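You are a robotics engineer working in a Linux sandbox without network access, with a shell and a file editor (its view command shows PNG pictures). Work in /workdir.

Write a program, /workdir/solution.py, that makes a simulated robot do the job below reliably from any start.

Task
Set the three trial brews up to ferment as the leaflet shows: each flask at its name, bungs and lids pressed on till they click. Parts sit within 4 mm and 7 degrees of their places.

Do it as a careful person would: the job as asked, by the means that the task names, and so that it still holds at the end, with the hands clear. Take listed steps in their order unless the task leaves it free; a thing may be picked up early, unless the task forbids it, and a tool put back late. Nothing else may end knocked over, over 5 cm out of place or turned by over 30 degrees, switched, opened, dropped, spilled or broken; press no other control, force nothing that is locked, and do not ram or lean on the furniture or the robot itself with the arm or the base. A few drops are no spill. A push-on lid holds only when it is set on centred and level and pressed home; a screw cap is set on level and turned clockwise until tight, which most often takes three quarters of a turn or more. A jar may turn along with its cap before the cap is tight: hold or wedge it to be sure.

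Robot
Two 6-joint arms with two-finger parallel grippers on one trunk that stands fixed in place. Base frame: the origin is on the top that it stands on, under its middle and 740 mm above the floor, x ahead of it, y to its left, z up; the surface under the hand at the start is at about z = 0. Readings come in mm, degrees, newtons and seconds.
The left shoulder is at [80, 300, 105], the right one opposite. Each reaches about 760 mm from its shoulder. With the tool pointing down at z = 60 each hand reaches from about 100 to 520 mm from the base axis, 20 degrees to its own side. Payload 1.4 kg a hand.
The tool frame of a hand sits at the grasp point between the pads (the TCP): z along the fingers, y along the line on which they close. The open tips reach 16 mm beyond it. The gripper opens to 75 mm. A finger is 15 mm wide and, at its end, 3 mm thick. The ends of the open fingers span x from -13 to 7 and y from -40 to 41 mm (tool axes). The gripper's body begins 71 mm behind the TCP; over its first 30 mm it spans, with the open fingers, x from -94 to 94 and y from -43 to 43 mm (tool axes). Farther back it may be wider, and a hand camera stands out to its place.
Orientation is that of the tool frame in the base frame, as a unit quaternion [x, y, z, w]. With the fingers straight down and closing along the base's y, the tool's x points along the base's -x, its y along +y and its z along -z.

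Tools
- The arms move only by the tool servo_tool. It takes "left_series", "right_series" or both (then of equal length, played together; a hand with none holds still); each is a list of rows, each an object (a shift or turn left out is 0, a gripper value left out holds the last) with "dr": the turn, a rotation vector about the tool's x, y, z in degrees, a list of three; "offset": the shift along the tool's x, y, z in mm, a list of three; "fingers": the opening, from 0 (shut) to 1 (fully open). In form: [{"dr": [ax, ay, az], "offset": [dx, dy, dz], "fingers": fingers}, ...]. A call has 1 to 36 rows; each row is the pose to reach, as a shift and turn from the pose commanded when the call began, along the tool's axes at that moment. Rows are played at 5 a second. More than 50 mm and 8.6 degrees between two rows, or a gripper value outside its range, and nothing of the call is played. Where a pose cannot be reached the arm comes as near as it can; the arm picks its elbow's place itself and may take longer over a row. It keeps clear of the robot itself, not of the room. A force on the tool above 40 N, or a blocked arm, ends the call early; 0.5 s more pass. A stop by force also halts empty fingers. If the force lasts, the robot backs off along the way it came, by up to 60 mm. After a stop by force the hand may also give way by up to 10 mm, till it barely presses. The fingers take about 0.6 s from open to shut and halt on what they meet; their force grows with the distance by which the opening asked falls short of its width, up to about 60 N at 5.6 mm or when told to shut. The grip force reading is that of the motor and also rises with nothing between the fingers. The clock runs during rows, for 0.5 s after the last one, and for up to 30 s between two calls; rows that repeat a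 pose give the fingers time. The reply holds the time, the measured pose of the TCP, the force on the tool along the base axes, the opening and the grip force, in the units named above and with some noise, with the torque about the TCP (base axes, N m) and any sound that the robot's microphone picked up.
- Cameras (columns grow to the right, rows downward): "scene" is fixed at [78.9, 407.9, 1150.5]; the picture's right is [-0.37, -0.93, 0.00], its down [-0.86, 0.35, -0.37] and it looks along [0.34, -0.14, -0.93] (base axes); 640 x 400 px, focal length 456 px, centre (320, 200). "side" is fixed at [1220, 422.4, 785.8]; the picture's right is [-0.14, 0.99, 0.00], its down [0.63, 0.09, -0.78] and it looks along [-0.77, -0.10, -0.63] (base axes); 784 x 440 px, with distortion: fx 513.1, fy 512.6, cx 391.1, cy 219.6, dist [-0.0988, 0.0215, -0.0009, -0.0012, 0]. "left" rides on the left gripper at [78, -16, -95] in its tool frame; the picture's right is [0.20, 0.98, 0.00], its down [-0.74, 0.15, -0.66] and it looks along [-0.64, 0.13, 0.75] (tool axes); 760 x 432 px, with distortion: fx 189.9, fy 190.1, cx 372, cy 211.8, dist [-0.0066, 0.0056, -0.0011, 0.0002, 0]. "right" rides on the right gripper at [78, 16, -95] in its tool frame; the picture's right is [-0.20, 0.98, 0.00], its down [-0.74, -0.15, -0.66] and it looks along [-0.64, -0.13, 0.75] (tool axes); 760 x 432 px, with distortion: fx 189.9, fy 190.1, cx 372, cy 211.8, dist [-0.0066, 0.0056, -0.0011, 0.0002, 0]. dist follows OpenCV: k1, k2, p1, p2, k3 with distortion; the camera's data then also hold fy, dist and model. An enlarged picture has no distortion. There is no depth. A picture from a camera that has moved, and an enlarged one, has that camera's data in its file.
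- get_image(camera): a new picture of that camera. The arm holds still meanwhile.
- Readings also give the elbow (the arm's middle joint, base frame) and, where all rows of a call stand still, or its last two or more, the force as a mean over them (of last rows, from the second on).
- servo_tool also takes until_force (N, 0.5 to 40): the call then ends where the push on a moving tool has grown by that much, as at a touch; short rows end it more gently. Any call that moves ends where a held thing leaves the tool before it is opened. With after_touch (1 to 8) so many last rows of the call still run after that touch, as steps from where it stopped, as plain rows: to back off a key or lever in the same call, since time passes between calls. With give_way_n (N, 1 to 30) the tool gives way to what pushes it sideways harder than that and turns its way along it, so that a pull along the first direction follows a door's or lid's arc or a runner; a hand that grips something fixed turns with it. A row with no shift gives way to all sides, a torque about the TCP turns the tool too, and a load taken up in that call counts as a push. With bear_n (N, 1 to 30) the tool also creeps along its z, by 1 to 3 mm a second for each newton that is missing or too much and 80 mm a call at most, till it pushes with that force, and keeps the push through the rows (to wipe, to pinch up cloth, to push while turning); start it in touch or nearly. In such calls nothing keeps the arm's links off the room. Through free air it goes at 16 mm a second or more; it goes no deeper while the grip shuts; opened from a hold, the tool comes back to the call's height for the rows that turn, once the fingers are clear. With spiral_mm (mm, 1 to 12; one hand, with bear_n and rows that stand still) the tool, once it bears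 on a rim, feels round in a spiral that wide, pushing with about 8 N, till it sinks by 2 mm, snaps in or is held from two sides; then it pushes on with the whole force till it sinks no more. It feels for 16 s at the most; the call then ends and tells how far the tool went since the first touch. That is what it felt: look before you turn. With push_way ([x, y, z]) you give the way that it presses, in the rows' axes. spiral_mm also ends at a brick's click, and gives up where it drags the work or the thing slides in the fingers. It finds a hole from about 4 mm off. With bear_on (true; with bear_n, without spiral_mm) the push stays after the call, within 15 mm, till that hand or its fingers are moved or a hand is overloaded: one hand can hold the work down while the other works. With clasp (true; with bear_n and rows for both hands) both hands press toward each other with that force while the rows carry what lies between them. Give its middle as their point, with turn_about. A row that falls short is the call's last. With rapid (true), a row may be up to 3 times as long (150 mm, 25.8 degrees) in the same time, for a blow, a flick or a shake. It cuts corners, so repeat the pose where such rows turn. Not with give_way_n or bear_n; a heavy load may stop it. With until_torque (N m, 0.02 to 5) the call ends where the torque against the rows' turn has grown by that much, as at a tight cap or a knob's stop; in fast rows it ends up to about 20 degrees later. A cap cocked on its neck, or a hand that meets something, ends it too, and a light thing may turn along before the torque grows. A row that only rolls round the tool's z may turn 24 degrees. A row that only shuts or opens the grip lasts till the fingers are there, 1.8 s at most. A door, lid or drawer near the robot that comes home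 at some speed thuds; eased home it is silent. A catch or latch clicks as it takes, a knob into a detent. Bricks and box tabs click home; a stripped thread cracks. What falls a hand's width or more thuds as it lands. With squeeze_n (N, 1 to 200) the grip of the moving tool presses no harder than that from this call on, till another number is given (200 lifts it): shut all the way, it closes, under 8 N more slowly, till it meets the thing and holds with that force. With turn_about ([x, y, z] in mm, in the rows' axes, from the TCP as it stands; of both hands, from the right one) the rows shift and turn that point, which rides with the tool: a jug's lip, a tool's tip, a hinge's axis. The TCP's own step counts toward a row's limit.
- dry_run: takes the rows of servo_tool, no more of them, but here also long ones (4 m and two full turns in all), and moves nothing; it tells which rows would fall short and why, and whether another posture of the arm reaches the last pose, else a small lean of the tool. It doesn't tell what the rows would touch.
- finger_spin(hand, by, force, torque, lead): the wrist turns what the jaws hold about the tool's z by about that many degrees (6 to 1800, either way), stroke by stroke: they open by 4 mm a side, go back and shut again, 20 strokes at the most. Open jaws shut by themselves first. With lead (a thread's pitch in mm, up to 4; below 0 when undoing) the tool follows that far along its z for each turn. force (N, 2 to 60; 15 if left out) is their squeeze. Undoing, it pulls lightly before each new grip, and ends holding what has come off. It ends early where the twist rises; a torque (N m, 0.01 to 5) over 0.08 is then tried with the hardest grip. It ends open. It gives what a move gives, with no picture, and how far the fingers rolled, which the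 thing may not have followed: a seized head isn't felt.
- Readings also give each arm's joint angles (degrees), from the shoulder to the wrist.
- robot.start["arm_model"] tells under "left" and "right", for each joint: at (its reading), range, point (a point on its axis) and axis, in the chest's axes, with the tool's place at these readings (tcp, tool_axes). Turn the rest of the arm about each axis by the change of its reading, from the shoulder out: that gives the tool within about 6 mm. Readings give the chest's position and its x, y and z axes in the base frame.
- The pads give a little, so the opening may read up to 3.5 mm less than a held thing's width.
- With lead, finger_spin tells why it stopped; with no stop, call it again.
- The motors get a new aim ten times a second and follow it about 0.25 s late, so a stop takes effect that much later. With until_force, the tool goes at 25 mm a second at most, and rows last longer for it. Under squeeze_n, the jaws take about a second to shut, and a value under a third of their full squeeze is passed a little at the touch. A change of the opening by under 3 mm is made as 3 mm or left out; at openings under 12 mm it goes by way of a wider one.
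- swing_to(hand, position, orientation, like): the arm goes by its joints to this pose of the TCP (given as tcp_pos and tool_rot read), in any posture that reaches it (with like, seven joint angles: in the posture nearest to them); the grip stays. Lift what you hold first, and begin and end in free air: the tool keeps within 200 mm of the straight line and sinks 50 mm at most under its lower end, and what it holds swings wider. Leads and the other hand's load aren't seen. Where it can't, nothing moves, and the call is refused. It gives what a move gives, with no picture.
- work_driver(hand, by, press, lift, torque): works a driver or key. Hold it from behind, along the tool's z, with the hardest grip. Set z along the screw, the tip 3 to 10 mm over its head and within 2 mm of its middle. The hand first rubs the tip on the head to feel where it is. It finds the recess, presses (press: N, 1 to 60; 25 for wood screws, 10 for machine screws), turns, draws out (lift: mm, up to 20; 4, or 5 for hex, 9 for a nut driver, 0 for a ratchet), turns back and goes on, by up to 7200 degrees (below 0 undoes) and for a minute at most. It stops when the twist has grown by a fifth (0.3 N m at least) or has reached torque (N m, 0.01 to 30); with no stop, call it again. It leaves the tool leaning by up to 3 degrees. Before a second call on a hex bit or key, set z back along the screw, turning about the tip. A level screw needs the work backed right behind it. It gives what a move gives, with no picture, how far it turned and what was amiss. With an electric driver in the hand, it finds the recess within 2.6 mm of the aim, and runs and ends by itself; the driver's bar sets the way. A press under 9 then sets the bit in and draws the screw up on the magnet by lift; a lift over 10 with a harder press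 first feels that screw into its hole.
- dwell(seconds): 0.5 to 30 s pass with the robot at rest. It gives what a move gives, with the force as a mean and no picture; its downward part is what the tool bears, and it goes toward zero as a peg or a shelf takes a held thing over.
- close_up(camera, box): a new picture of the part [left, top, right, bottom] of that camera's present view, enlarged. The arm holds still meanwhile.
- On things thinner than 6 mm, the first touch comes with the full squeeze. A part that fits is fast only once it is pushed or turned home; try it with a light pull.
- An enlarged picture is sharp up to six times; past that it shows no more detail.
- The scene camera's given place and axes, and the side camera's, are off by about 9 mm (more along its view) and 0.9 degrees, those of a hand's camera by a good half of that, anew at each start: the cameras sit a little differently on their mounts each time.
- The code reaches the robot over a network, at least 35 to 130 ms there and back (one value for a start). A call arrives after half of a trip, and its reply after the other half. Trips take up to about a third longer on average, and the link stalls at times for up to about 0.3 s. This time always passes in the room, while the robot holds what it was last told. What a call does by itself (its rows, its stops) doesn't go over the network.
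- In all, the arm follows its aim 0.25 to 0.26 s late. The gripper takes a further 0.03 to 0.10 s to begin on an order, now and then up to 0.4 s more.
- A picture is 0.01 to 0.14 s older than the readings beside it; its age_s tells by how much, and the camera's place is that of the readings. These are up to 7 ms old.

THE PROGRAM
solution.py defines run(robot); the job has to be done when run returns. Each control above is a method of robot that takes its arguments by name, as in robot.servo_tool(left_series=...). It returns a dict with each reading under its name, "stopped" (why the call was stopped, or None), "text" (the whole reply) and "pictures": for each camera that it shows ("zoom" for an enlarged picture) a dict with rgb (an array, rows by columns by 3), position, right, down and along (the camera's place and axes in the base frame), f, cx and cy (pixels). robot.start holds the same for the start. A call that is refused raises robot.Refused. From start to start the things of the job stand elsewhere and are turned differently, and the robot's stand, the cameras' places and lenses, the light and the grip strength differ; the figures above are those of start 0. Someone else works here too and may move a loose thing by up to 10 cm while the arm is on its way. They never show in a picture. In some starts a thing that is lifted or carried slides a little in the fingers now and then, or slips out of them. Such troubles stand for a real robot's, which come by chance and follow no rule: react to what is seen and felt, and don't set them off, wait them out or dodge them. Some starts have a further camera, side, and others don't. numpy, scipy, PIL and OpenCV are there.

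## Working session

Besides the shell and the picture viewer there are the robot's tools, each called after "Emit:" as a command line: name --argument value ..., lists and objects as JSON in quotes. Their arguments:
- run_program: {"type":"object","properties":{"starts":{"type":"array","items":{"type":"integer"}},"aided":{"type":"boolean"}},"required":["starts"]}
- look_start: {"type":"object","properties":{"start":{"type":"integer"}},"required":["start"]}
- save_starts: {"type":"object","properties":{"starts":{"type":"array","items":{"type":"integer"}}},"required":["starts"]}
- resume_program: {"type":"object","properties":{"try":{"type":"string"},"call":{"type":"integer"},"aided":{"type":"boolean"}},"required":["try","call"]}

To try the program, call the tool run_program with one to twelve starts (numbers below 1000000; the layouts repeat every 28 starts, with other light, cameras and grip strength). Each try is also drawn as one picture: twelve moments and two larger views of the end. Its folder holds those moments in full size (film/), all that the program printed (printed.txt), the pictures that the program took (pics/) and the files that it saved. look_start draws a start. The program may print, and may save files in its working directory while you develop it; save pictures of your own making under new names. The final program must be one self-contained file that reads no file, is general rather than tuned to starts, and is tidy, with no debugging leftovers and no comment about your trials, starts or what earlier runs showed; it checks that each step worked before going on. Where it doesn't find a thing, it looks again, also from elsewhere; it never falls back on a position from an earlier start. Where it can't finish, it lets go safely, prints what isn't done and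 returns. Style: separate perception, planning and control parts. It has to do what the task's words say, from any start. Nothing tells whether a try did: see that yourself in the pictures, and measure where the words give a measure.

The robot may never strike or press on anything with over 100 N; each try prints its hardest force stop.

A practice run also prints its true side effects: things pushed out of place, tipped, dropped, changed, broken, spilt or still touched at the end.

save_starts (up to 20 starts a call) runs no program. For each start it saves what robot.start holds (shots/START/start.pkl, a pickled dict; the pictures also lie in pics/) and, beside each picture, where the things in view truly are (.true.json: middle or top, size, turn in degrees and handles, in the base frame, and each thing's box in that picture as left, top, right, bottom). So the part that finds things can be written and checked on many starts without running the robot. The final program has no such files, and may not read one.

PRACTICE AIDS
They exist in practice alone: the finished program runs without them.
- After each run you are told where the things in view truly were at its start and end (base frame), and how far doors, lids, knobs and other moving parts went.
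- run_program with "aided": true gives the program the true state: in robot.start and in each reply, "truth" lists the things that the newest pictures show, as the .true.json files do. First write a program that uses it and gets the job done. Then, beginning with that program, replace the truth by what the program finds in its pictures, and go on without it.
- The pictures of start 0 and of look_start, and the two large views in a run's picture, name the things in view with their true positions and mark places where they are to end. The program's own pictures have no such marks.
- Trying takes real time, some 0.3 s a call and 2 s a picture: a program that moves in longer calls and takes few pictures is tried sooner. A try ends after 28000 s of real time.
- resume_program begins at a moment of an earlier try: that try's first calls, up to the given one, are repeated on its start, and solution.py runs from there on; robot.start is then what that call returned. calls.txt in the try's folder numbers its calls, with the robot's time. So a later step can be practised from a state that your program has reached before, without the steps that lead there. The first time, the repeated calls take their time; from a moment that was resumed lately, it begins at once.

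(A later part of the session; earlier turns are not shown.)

View /workdir/out/a.png

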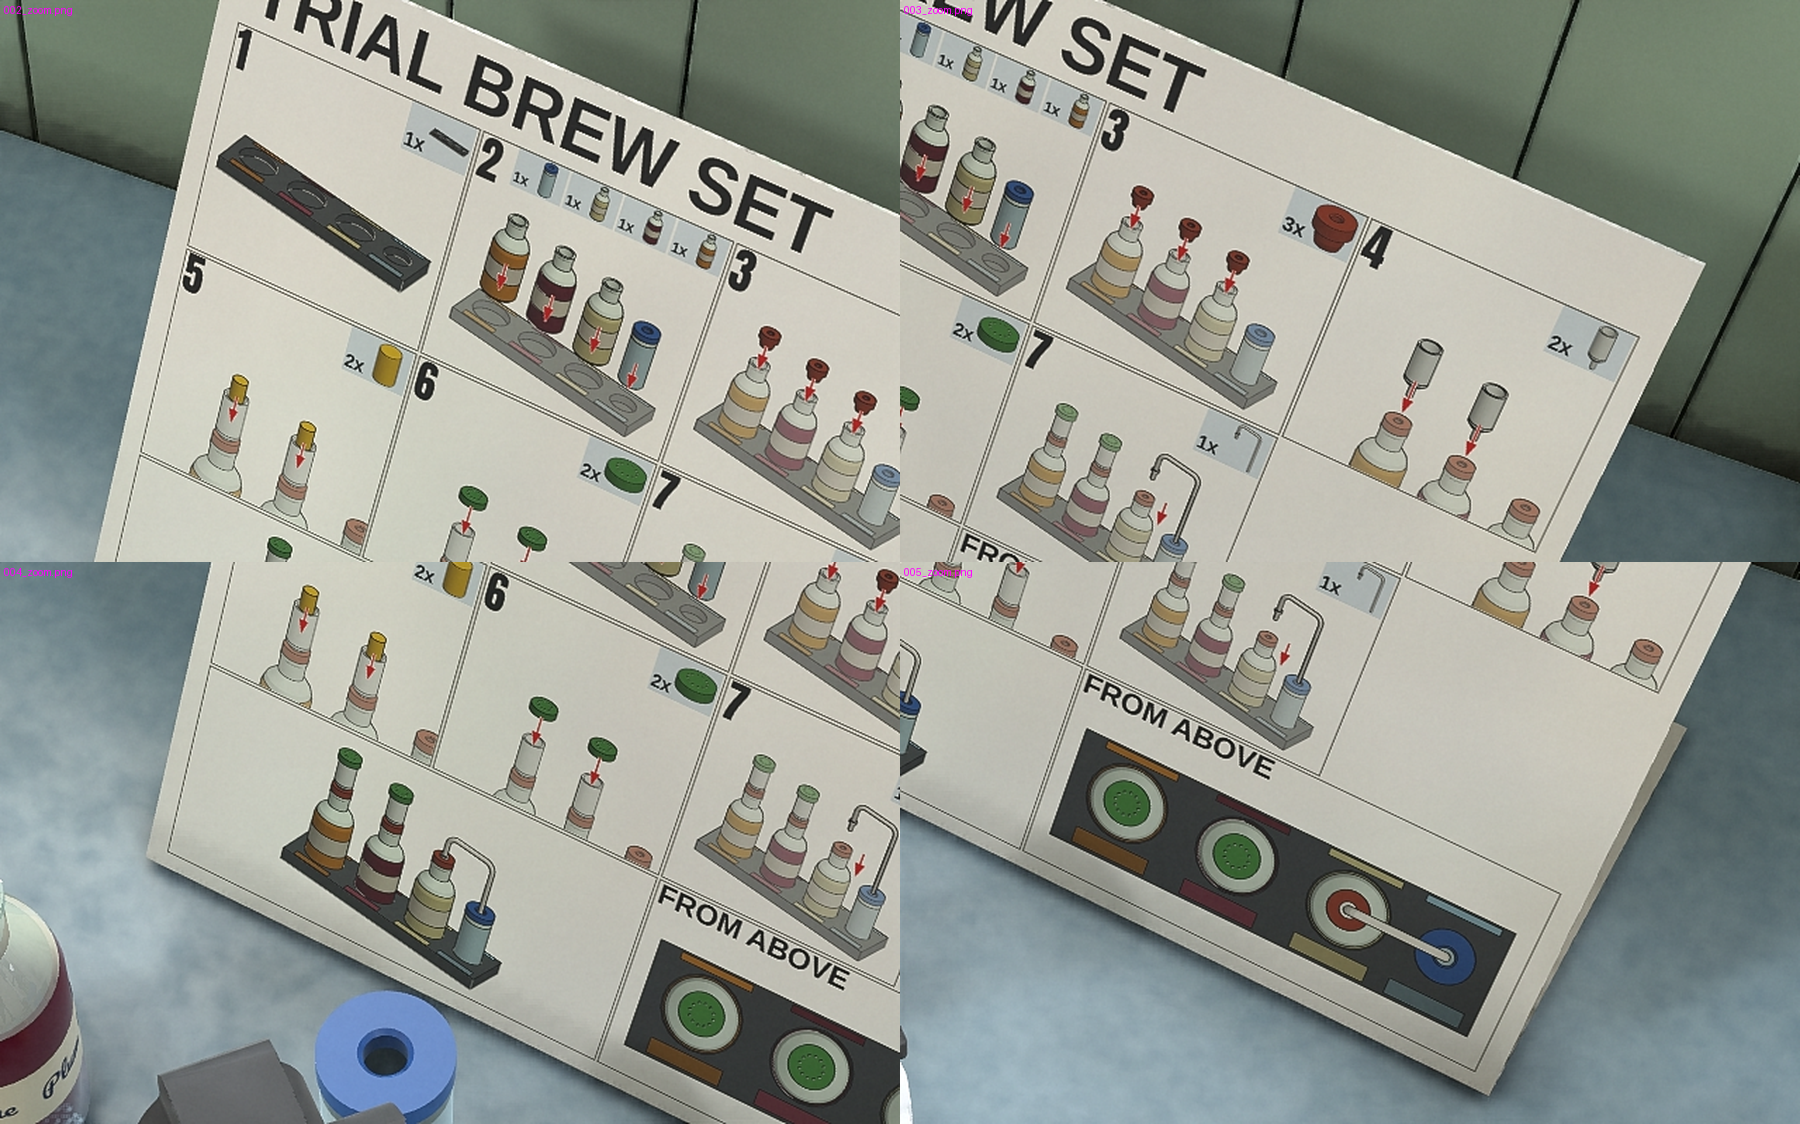

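View /workdir/out/b.png

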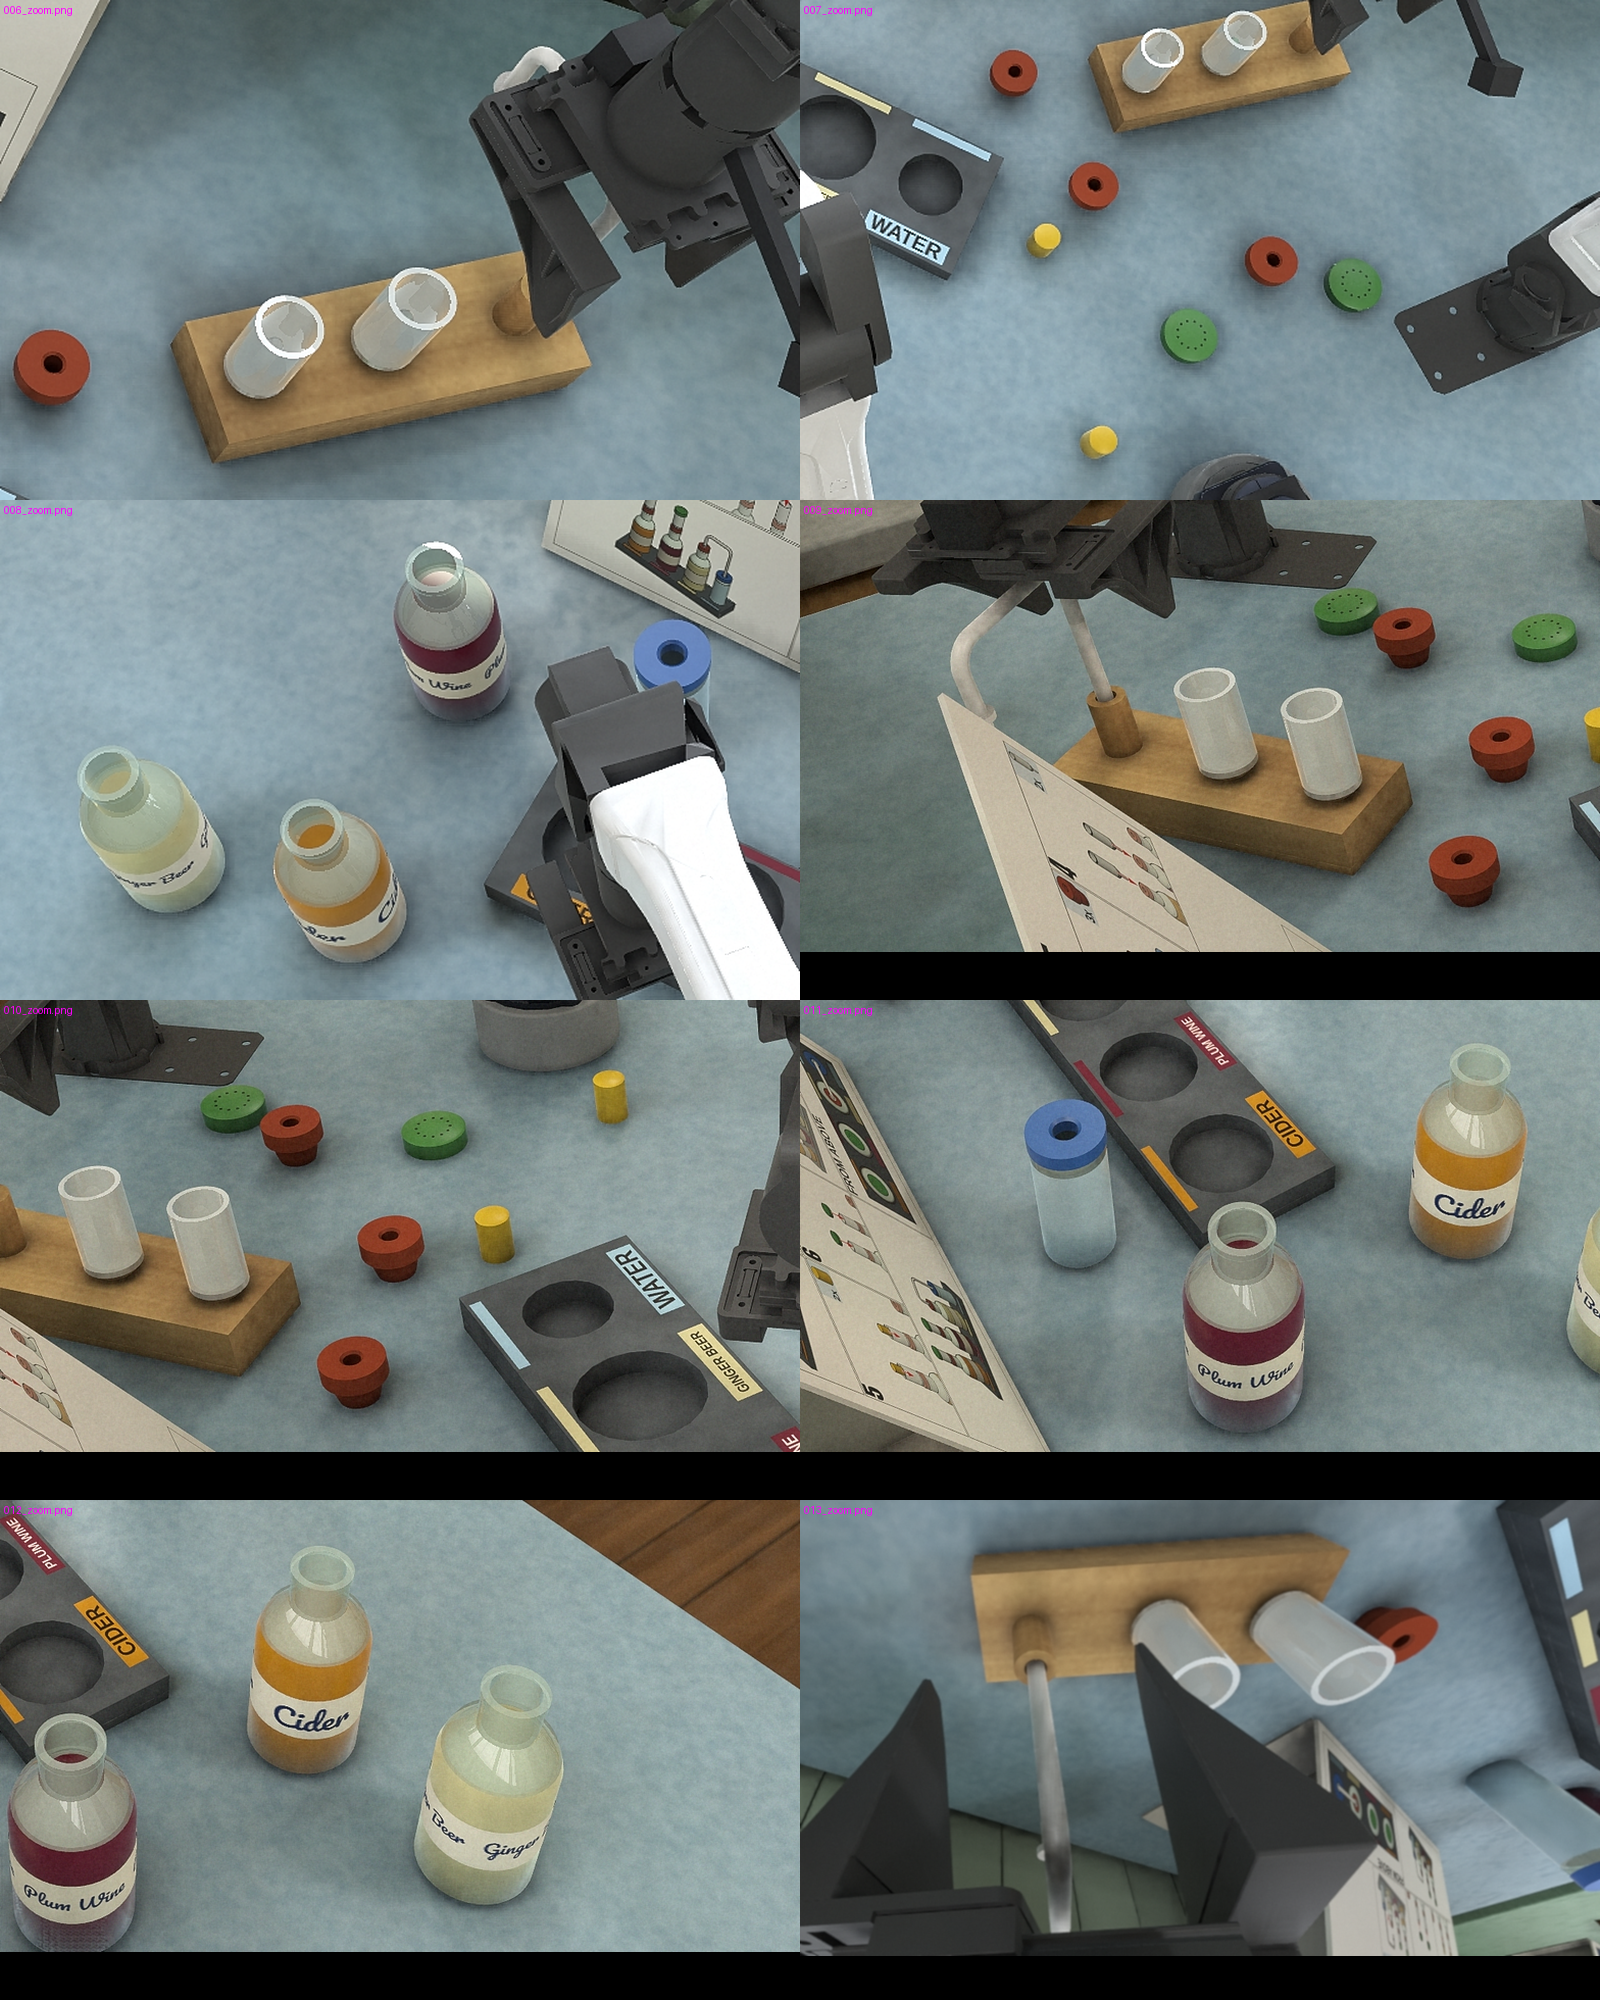

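```bash
cd /workdir; cat > tools/truth.py <<'EOF'
import json,glob,pickle,numpy as np
def things(s):
    out={}
    for cam in ('scene','side','left','right'):
        try: d=json.load(open(f'/workdir/shots/{s}/pics/000_{cam}.true.json'))
        except FileNotFoundError: continue
        for t in d['things']:
            out[(t['name'],tuple(t['centre']))]=t
    return list(out.values())
def start(s): return pickle.load(open(f'/workdir/shots/{s}/start.pkl','rb'))
EOF
python3 - <<'EOF'
import sys; sys.path.insert(0,'tools')
from truth import *
import matplotlib
EOF
python3 - <<'EOF'
import sys; sys.path.insert(0,'tools')
from truth import *
for s in range(28):
    T=things(s); d=start(s)
    def g(n): return [ (int(t['centre'][0]),int(t['centre'][1])) for t in T if t['name']==n]
    def y(n): return [ int(t['yaw']) for t in T if t['name']==n]
    print(s,len(T),'stand',g('flask stand'),y('flask stand'),'C',g('cider flask'),'P',g('plum wine flask'),'G',g('ginger beer flask'),'J',g('catch jar'),'hold',g('airlock holder'),y('airlock holder'),'tube',y('blow-off tube'))
    print('     bung',g('bored bung'),'fl',g('airlock float'),'lid',g('airlock lid'),'L',d['left_tcp_pos'],'R',d['right_tcp_pos'])
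    p=d['pictures']
    print('     scene',p['scene']['position'],p['scene']['f'],'dist' in p['scene'],'side',p['side']['position'],p['side']['f'],p['side']['rgb'].shape,'hand',p['left']['f'],p['left']['rgb'].shape)
print(set((t['name'],tuple(t['size'])) for s in range(28) for t in things(s)))
EOF
```

```text
0 16 stand [(441, 209)] [-139] C [(576, 471)] P [(725, 341)] G [(659, 579)] J [(628, 212)] hold [(335, -172)] [-99] tube [173]
     bung [(391, -5), (277, -21), (168, -124)] fl [(253, 36), (94, 69)] lid [(141, -39), (128, -183)] L [398.9, 294.9, 108.9] R [297.3, -246.1, 126.6]
     scene [  78.9  407.9 1150.5] 456.2 False side [1220.   422.4  785.8] 513.1 (440, 784, 3) hand 189.9 (432, 760, 3)
1 16 stand [(235, 326)] [-88] C [(120, 626)] P [(316, 729)] G [(162, 760)] J [(264, 616)] hold [] [] tube [175]
     bung [(338, 67), (259, 32), (131, 48)] fl [(83, 119), (193, 58)] lid [(117, -46), (127, -108)] L [397.2, 295.7, 112.3] R [398.2, -295.2, 119.1]
     scene [-230.4  611.9 1503.2] 471.3 False side [-440.4 1313.1 1534.3] 550.5 (440, 784, 3) hand 189.9 (432, 760, 3)
2 16 stand [(392, 202)] [-135] C [(569, 505)] P [(618, 350)] G [(792, 460)] J [(689, 287)] hold [(392, -50)] [-137] tube [133]
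     bung [(324, -2), (261, -31), (251, -125)] fl [(146, 145), (228, 41)] lid [(134, -84), (73, -142)] L [396.1, 295.8, 112.8] R [397.2, -295.6, 119.4]
     scene [  -1.7  349.3 1460.7] 518.4 False side [1062.8  415.6  869.1] 408.9 (440, 784, 3) hand 189.9 (432, 760, 3)
3 16 stand [(403, 304)] [-132] C [(598, 512)] P [(778, 423)] G [(702, 560)] J [(603, 233)] hold [(346, -7)] [-125] tube [145]
     bung [(255, 80), (205, 19), (118, -38)] fl [(188, 180), (131, 245)] lid [(58, 96), (126, 59)] L [392.8, 295.4, 113.2] R [387.1, -220.9, 119.3]
     scene [ 196.8  -23.  1073.9] 325.3 False side [ 892.4 1281.   869. ] 550.5 (440, 784, 3) hand 189.9 (432, 760, 3)
4 16 stand [(422, 279)] [-139] C [(503, 597)] P [(802, 369)] G [(646, 568)] J [(688, 423)] hold [(317, -71)] [-163] tube [107]
     bung [(396, 78), (257, 73), (142, -4)] fl [(234, 262), (174, 46)] lid [(104, 110), (-7, 102)] L [398.3, 295.3, 112.8] R [387.6, -221.2, 119.4]
     scene [ 560.4   31.5 1098.7] 472.3 False side [ 904.2 1048.9  376.9] 550.5 (440, 784, 3) hand 189.9 (432, 760, 3)
5 16 stand [(396, 206)] [-130] C [(571, 471)] P [(724, 412)] G [(651, 568)] J [(584, 229)] hold [(280, -121)] [-141] tube [134]
     bung [(258, -22), (190, -42), (164, -107)] fl [(173, 232), (153, 147)] lid [(55, 119), (100, 48)] L [397.3, 295.0, 115.5] R [394.5, -295.0, 122.3]
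     scene [ 560.6   65.7 1164.4] 480.1 False side [-189.9  118.9  995.8] 429.4 (440, 784, 3) hand 189.9 (432, 760, 3)
6 16 stand [(388, 223)] [-129] C [(570, 479)] P [(762, 350)] G [(743, 484)] J [(633, 215)] hold [(382, -63)] [-135] tube [135]
     bung [(261, -20), (230, -111), (145, -88)] fl [(200, 205), (214, 30)] lid [(130, 35), (56, 124)] L [392.9, 295.9, 113.1] R [397.6, -295.2, 119.2]
     scene [ 282.9  153.1 1173.1] 381.9 False side [-418.   251.2 1246.4] 550.5 (440, 784, 3) hand 189.9 (432, 760, 3)
7 16 stand [(423, 269)] [-139] C [(617, 469)] P [(785, 401)] G [(745, 582)] J [(675, 251)] hold [(360, -50)] [-113] tube [157]
     bung [(290, 61), (206, -10), (164, -111)] fl [(174, 215), (149, 122)] lid [(232, 111), (156, 40)] L [397.3, 294.9, 110.1] R [398.5, -295.0, 119.0]
     scene [  -8.1  445.1 1487.9] 549.5 False side [-922.2  241.9 1341.4] 550.5 (440, 784, 3) hand 189.9 (432, 760, 3)
8 16 stand [(424, 247)] [-144] C [(610, 432)] P [(736, 349)] G [(717, 500)] J [(615, 239)] hold [(365, -66)] [-142] tube [129]
     bung [(235, 10), (206, -117), (131, -87)] fl [(291, 34), (254, 67)] lid [(61, 79), (140, 24)] L [397.5, 294.7, 111.0] R [396.9, -295.4, 118.7]
     scene [ 450.   -24.8 1122.3] 361.4 False side [-118.2   56.   946.1] 383.6 (440, 784, 3) hand 189.9 (432, 760, 3)
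9 16 stand [(451, 250)] [-146] C [(589, 533)] P [(784, 385)] G [(732, 520)] J [(652, 429)] hold [(389, -33)] [-128] tube [142]
     bung [(279, 47), (232, -10), (194, -86)] fl [(228, 206), (135, 124)] lid [(139, 34), (68, 71)] L [396.6, 294.9, 112.9] R [397.7, -295.1, 119.4]
     scene [  48.3  188.8 1118.3] 405.6 False side [ 222.8 -383.3  936.8] 420.7 (440, 784, 3) hand 189.9 (432, 760, 3)
10 16 stand [(447, 267)] [-141] C [(602, 536)] P [(788, 448)] G [(706, 610)] J [(681, 297)] hold [(367, -106)] [-112] tube [158]
     bung [(295, 68), (206, -18), (202, -98)] fl [(269, 239), (146, 87)] lid [(126, 23), (95, -62)] L [392.8, 295.3, 113.6] R [397.2, -295.5, 119.2]
     scene [ 294.   734.2 1447.8] 459.4 False side [-246.7  221.   922.5] 447.3 (440, 784, 3) hand 189.9 (432, 760, 3)
11 16 stand [(275, 284)] [-89] C [(136, 544)] P [(495, 612)] G [(242, 733)] J [(403, 401)] hold [] [] tube [-159]
     bung [(378, 14), (318, 41), (323, -132)] fl [(165, 105), (135, -19)] lid [(191, -82), (201, -171)] L [397.1, 295.2, 112.4] R [397.6, -295.4, 118.8]
     scene [ 536.9  187.  1529.7] 493.0 False side [-177.1 1077.5  542.7] 485.3 (440, 784, 3) hand 189.9 (432, 760, 3)
12 16 stand [(428, 236)] [-136] C [(642, 435)] P [(763, 335)] G [(758, 487)] J [(559, 199)] hold [(330, -83)] [-103] tube [167]
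     bung [(230, 13), (179, -35), (131, -120)] fl [(182, 109), (85, 99)] lid [(105, -15), (25, -111)] L [396.8, 295.1, 113.0] R [397.1, -295.2, 119.3]
     scene [  13.7  132.8 1108.3] 359.8 False side [  27.5 -521.2 1267.8] 489.9 (440, 784, 3) hand 189.9 (432, 760, 3)
13 16 stand [(430, 235)] [-129] C [(606, 445)] P [(742, 345)] G [(707, 526)] J [(615, 213)] hold [(400, -75)] [-141] tube [129]
     bung [(359, 5), (221, -55), (233, -142)] fl [(123, 164), (238, 60)] lid [(181, 42), (135, -161)] L [398.0, 294.3, 104.4] R [396.1, -295.6, 119.8]
     scene [ 197.9  305.3 1156.1] 358.4 False side [-1095.    -57.8  1040.5] 550.5 (440, 784, 3) hand 189.9 (432, 760, 3)
14 16 stand [(431, 266)] [-135] C [(484, 526)] P [(620, 511)] G [(793, 542)] J [(682, 307)] hold [(270, -43)] [-140] tube [130]
     bung [(235, 90), (172, 30), (135, -57)] fl [(211, 236), (202, 133)] lid [(49, 113), (125, 82)] L [397.0, 294.6, 117.4] R [305.6, -296.4, 124.0]
     scene [-131.6  356.  1486.5] 549.5 False side [-793.5  -40.8 1491.8] 550.5 (440, 784, 3) hand 189.9 (432, 760, 3)
15 16 stand [(417, 231)] [-133] C [(592, 467)] P [(789, 339)] G [(719, 538)] J [(671, 258)] hold [(386, -53)] [-160] tube [110]
     bung [(180, 145), (264, 37), (224, -109)] fl [(211, 58), (133, 88)] lid [(152, -58), (81, -168)] L [396.1, 295.1, 118.2] R [394.4, -295.4, 124.5]
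     scene [ 126.4  205.9 1144.9] 389.0 False side [-318.3 -228.8  716.6] 394.7 (440, 784, 3) hand 189.9 (432, 760, 3)
16 16 stand [(436, 269)] [-133] C [(591, 538)] P [(746, 494)] G [(672, 656)] J [(597, 251)] hold [(330, -70)] [-116] tube [154]
     bung [(225, 85), (240, 9), (109, -39)] fl [(209, 147), (156, 25)] lid [(137, 179), (84, 68)] L [396.2, 295.6, 118.0] R [305.2, -295.5, 124.1]
     scene [ 536.5  140.3 1219.7] 409.6 False side [ 508.8 1146.6  765.9] 434.6 (440, 784, 3) hand 189.9 (432, 760, 3)
17 16 stand [(443, 260)] [-142] C [(671, 480)] P [(822, 337)] G [(706, 590)] J [(693, 275)] hold [(333, -92)] [-157] tube [113]
     bung [(269, 61), (223, 6), (177, -71)] fl [(200, 204), (172, 88)] lid [(108, 53), (49, 107)] L [393.0, 295.3, 115.0] R [397.7, -295.1, 119.4]
     scene [ 271.6  212.3 1202.8] 395.7 False side [ 453.6 1481.2  847.6] 550.5 (440, 784, 3) hand 189.9 (432, 760, 3)
18 16 stand [(426, 295)] [-125] C [(544, 593)] P [(702, 459)] G [(672, 621)] J [(708, 335)] hold [(312, -55)] [-170] tube [100]
     bung [(264, 71), (192, 54), (108, -50)] fl [(134, 234), (162, 200)] lid [(47, 143), (101, 95)] L [396.2, 295.0, 112.3] R [387.3, -221.0, 118.9]
     scene [ -10.1  430.2 1459.1] 549.5 False side [ -30.9 -109.8  977.7] 357.4 (440, 784, 3) hand 189.9 (432, 760, 3)
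19 16 stand [(413, 319)] [-125] C [(611, 535)] P [(735, 504)] G [(599, 665)] J [(634, 226)] hold [(281, -100)] [-99] tube [171]
     bung [(371, 19), (195, 67), (129, -40)] fl [(276, 113), (155, 279)] lid [(53, 143), (97, 48)] L [394.3, 295.4, 114.4] R [389.2, -220.4, 122.0]
     scene [ 305.6  350.  1187.4] 471.1 False side [ 696.7 1342.8  982.9] 534.6 (440, 784, 3) hand 189.9 (432, 760, 3)
20 16 stand [(434, 287)] [-117] C [(655, 473)] P [(802, 350)] G [(562, 566)] J [(712, 397)] hold [(275, -100)] [-125] tube [145]
     bung [(422, 50), (226, -8), (156, -69)] fl [(339, 45), (137, 202)] lid [(117, 131), (95, -4)] L [397.7, 295.1, 114.1] R [395.7, -295.7, 121.1]
     scene [ 177.6  458.4 1123.9] 472.4 False side [-390.1  173.5  765.5] 505.2 (440, 784, 3) hand 189.9 (432, 760, 3)
21 16 stand [(408, 217)] [-133] C [(444, 459)] P [(719, 386)] G [(612, 507)] J [(643, 275)] hold [(358, -49)] [-144] tube [126]
     bung [(226, 30), (194, -39), (170, -117)] fl [(153, 110), (196, 156)] lid [(86, 124), (61, -120)] L [396.0, 295.0, 107.8] R [399.1, -295.0, 119.3]
     scene [ 348.6  276.9 1135.6] 407.3 False side [439.4 927.7 757.1] 432.0 (440, 784, 3) hand 189.9 (432, 760, 3)
22 16 stand [(432, 242)] [-135] C [(566, 483)] P [(772, 435)] G [(644, 563)] J [(635, 410)] hold [(339, -42)] [-141] tube [129]
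     bung [(281, 56), (234, 20), (162, -49)] fl [(238, 94), (215, 184)] lid [(73, 88), (147, -151)] L [216.2, 619.0, 109.7] R [398.1, -295.5, 119.2]
     scene [ 240.8  492.7 1132.8] 445.6 False side [ 539.6 1012.8  769.3] 444.4 (440, 784, 3) hand 189.9 (432, 760, 3)
23 16 stand [(385, 221)] [-126] C [(518, 526)] P [(610, 370)] G [(653, 561)] J [(705, 316)] hold [(360, -90)] [-131] tube [139]
     bung [(268, -67), (181, -42), (181, -143)] fl [(152, 170), (179, 94)] lid [(99, 41), (120, -189)] L [396.4, 295.3, 112.8] R [397.0, -295.8, 118.9]
     scene [  70.7  433.5 1474.2] 549.5 False side [-441.2 -120.7 1192.8] 517.6 (440, 784, 3) hand 189.9 (432, 760, 3)
24 16 stand [(391, 263)] [-146] C [(553, 492)] P [(720, 439)] G [(688, 553)] J [(601, 181)] hold [(312, -121)] [-110] tube [155]
     bung [(188, 55), (111, 136), (67, -98)] fl [(164, 109), (93, 75)] lid [(176, -41), (7, 103)] L [395.5, 295.4, 116.3] R [387.0, -221.1, 122.7]
     scene [ 258.4  430.  1146.5] 442.5 False side [-761.6  -51.1 1457.9] 550.5 (440, 784, 3) hand 189.9 (432, 760, 3)
25 16 stand [(423, 226)] [-137] C [(422, 422)] P [(704, 391)] G [(601, 556)] J [(649, 278)] hold [(328, -92)] [-125] tube [145]
     bung [(274, 21), (212, -29), (88, 50)] fl [(234, 171), (176, 100)] lid [(32, 88), (148, -109)] L [395.6, 295.5, 112.9] R [396.5, -296.0, 119.8]
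     scene [ 115.9  213.6 1110.5] 427.7 False side [-191.  -367.9  668.9] 422.2 (440, 784, 3) hand 189.9 (432, 760, 3)
26 16 stand [(447, 273)] [-132] C [(584, 537)] P [(755, 383)] G [(731, 552)] J [(599, 244)] hold [(236, -60)] [-125] tube [145]
     bung [(234, 74), (186, 31), (98, -40)] fl [(188, 142), (102, 154)] lid [(122, 216), (-42, 99)] L [397.5, 295.0, 119.0] R [385.8, -221.5, 125.4]
     scene [  23.2  197.5 1115.9] 348.5 False side [ 748.1 1299.1 1000.9] 550.5 (440, 784, 3) hand 189.9 (432, 760, 3)
27 16 stand [(436, 89)] [-175] C [(712, 81)] P [(805, -77)] G [(800, 194)] J [(573, -113)] hold [] [] tube [76]
     bung [(165, 20), (101, 37), (45, -77)] fl [(326, 210), (221, 216)] lid [(187, 85), (-12, 200)] L [398.0, 295.3, 124.6] R [292.5, -376.1, 131.1]
     scene [ 540.2  382.3 1159.5] 362.5 False side [1246.6 -222.3 1255.5] 550.5 (440, 784, 3) hand 189.9 (432, 760, 3)
{('airlock cup', (34.0, 34.0, 84.0)), ('cider flask', (72.0, 72.0, 155.0)), ('airlock float', (21.0, 21.0, 30.0)), ('plum wine flask', (72.0, 72.0, 155.0)), ('leaflet', (420.0, 193.0, 265.0)), ('catch jar', (52.0, 50.0, 115.0)), ('bored bung', (38.0, 38.0, 28.0)), ('airlock lid', (42.0, 42.0, 12.0)), ('ginger beer flask', (72.0, 72.0, 155.0)), ('airlock holder', (200.0, 70.0, 70.0)), ('flask stand', (400.0, 110.0, 24.0)), ('blow-off tube', (103.0, 15.0, 166.0))}Traceback (most recent call last):
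  File "<stdin>", line 3, in <module>
ModuleNotFoundError: No module named 'matplotlib'
```

View /workdir/out/sheet1.png

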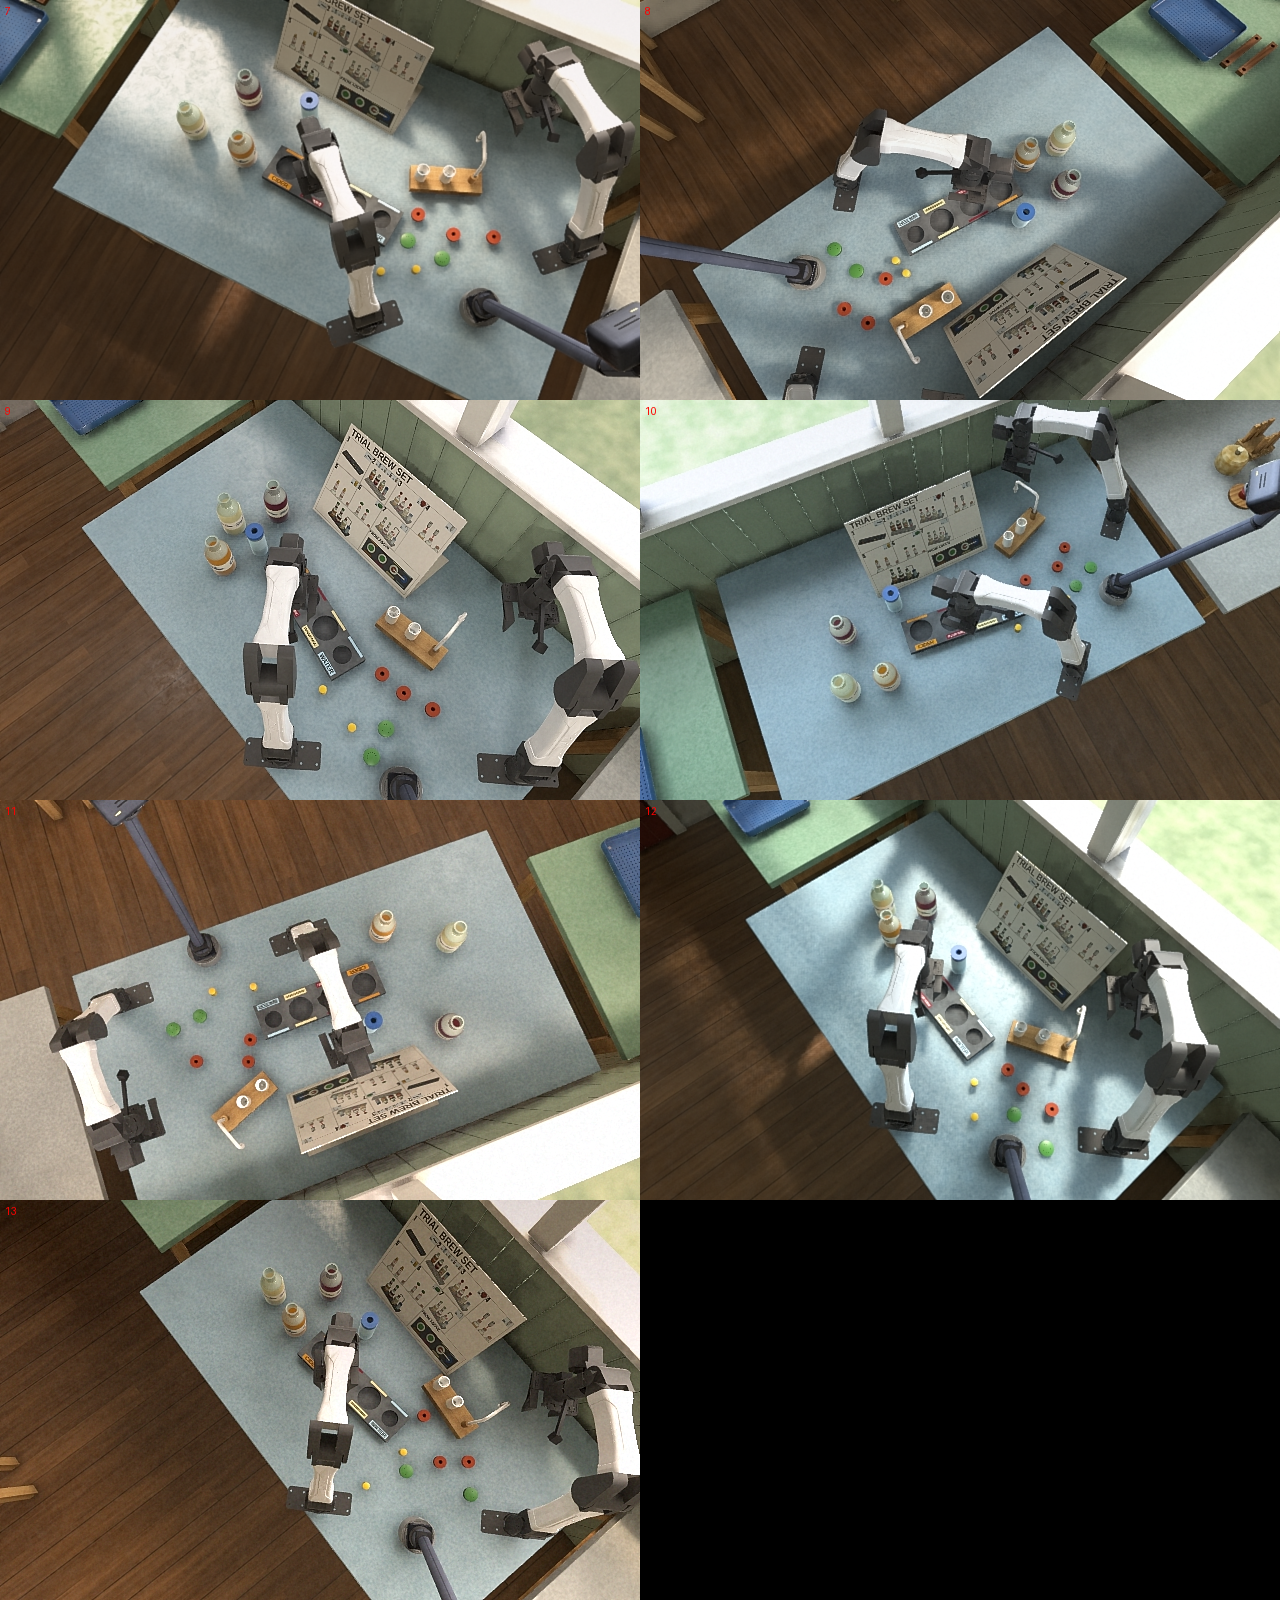

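View /workdir/out/sheet3.png

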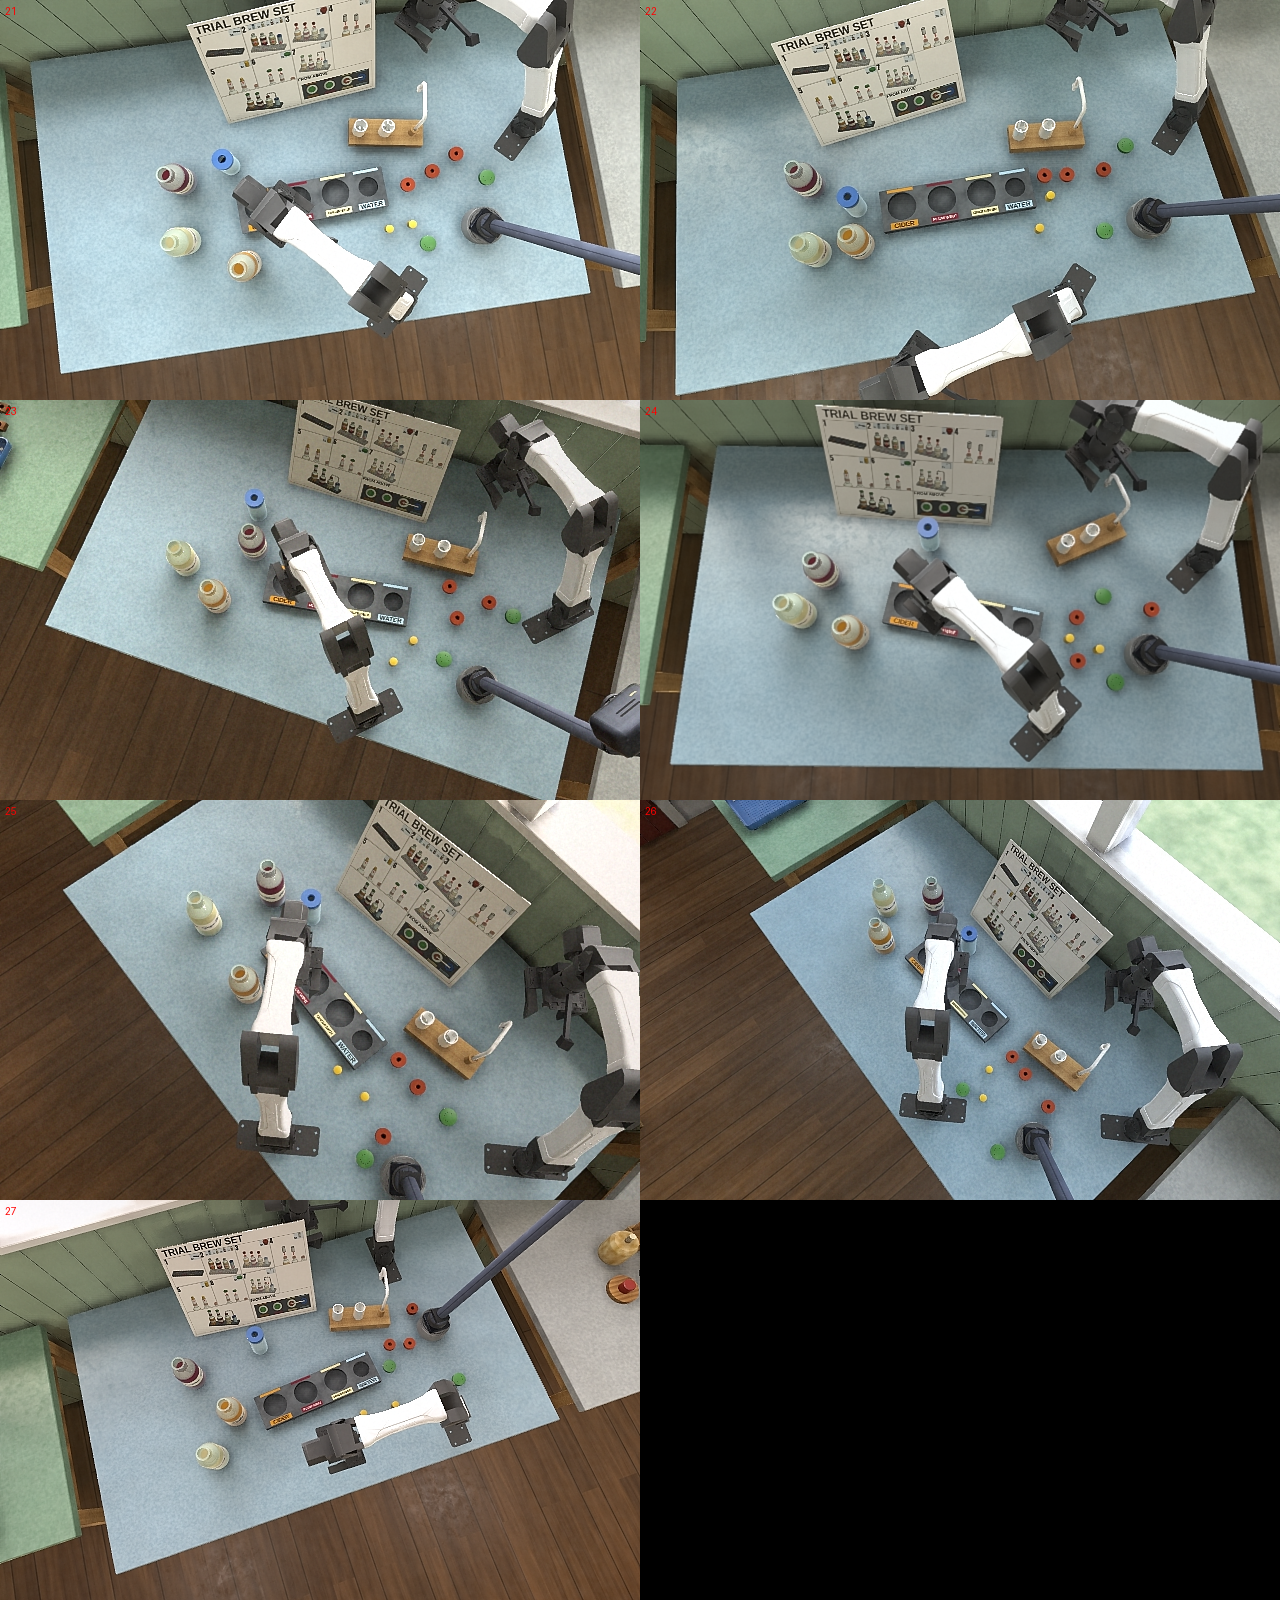

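Emit:
look_start --start 27

```text
time_s: 0.0
left_tcp_pos: [398.0, 295.3, 124.6]
left_tool_rot: [-0.001, 1.0, -0.004, -0.007]
left_force: [0.4, 0.6, -0.2]
left_ft_torque: [-0.01, -0.01, 0.03]
left_width: 74.9
left_finger_force: 0.0
left_joint angles: [0.5, 25.5, 0.0, 73.4, 81.8, 89.6, 0.6]
left_elbow: [193.9, 299.0, 342.8]
right_tcp_pos: [292.5, -376.1, 131.1]
right_tool_rot: [0.005, 1.0, 0.003, 0.003]
right_force: [0.1, -0.2, 0.6]
right_ft_torque: [-0.02, -0.03, 0.01]
right_width: 74.9
right_finger_force: 0.0
right_joint angles: [-15.7, 2.8, 0.0, 100.3, 76.5, 89.6, -15.1]
right_elbow: [92.0, -309.0, 369.0]
chest position: [0.0, -0.2, 105.0]
chest axes: [[1.0, 0.0, 0.0], [0.0, 1.0, 0.0], [0.0, 0.0, 1.0]]
pictures: runs/005_start27/pics/000_scene.png, runs/005_start27/pics/000_right.png, runs/005_start27/pics/000_left.png, runs/005_start27/pics/000_side.png
```

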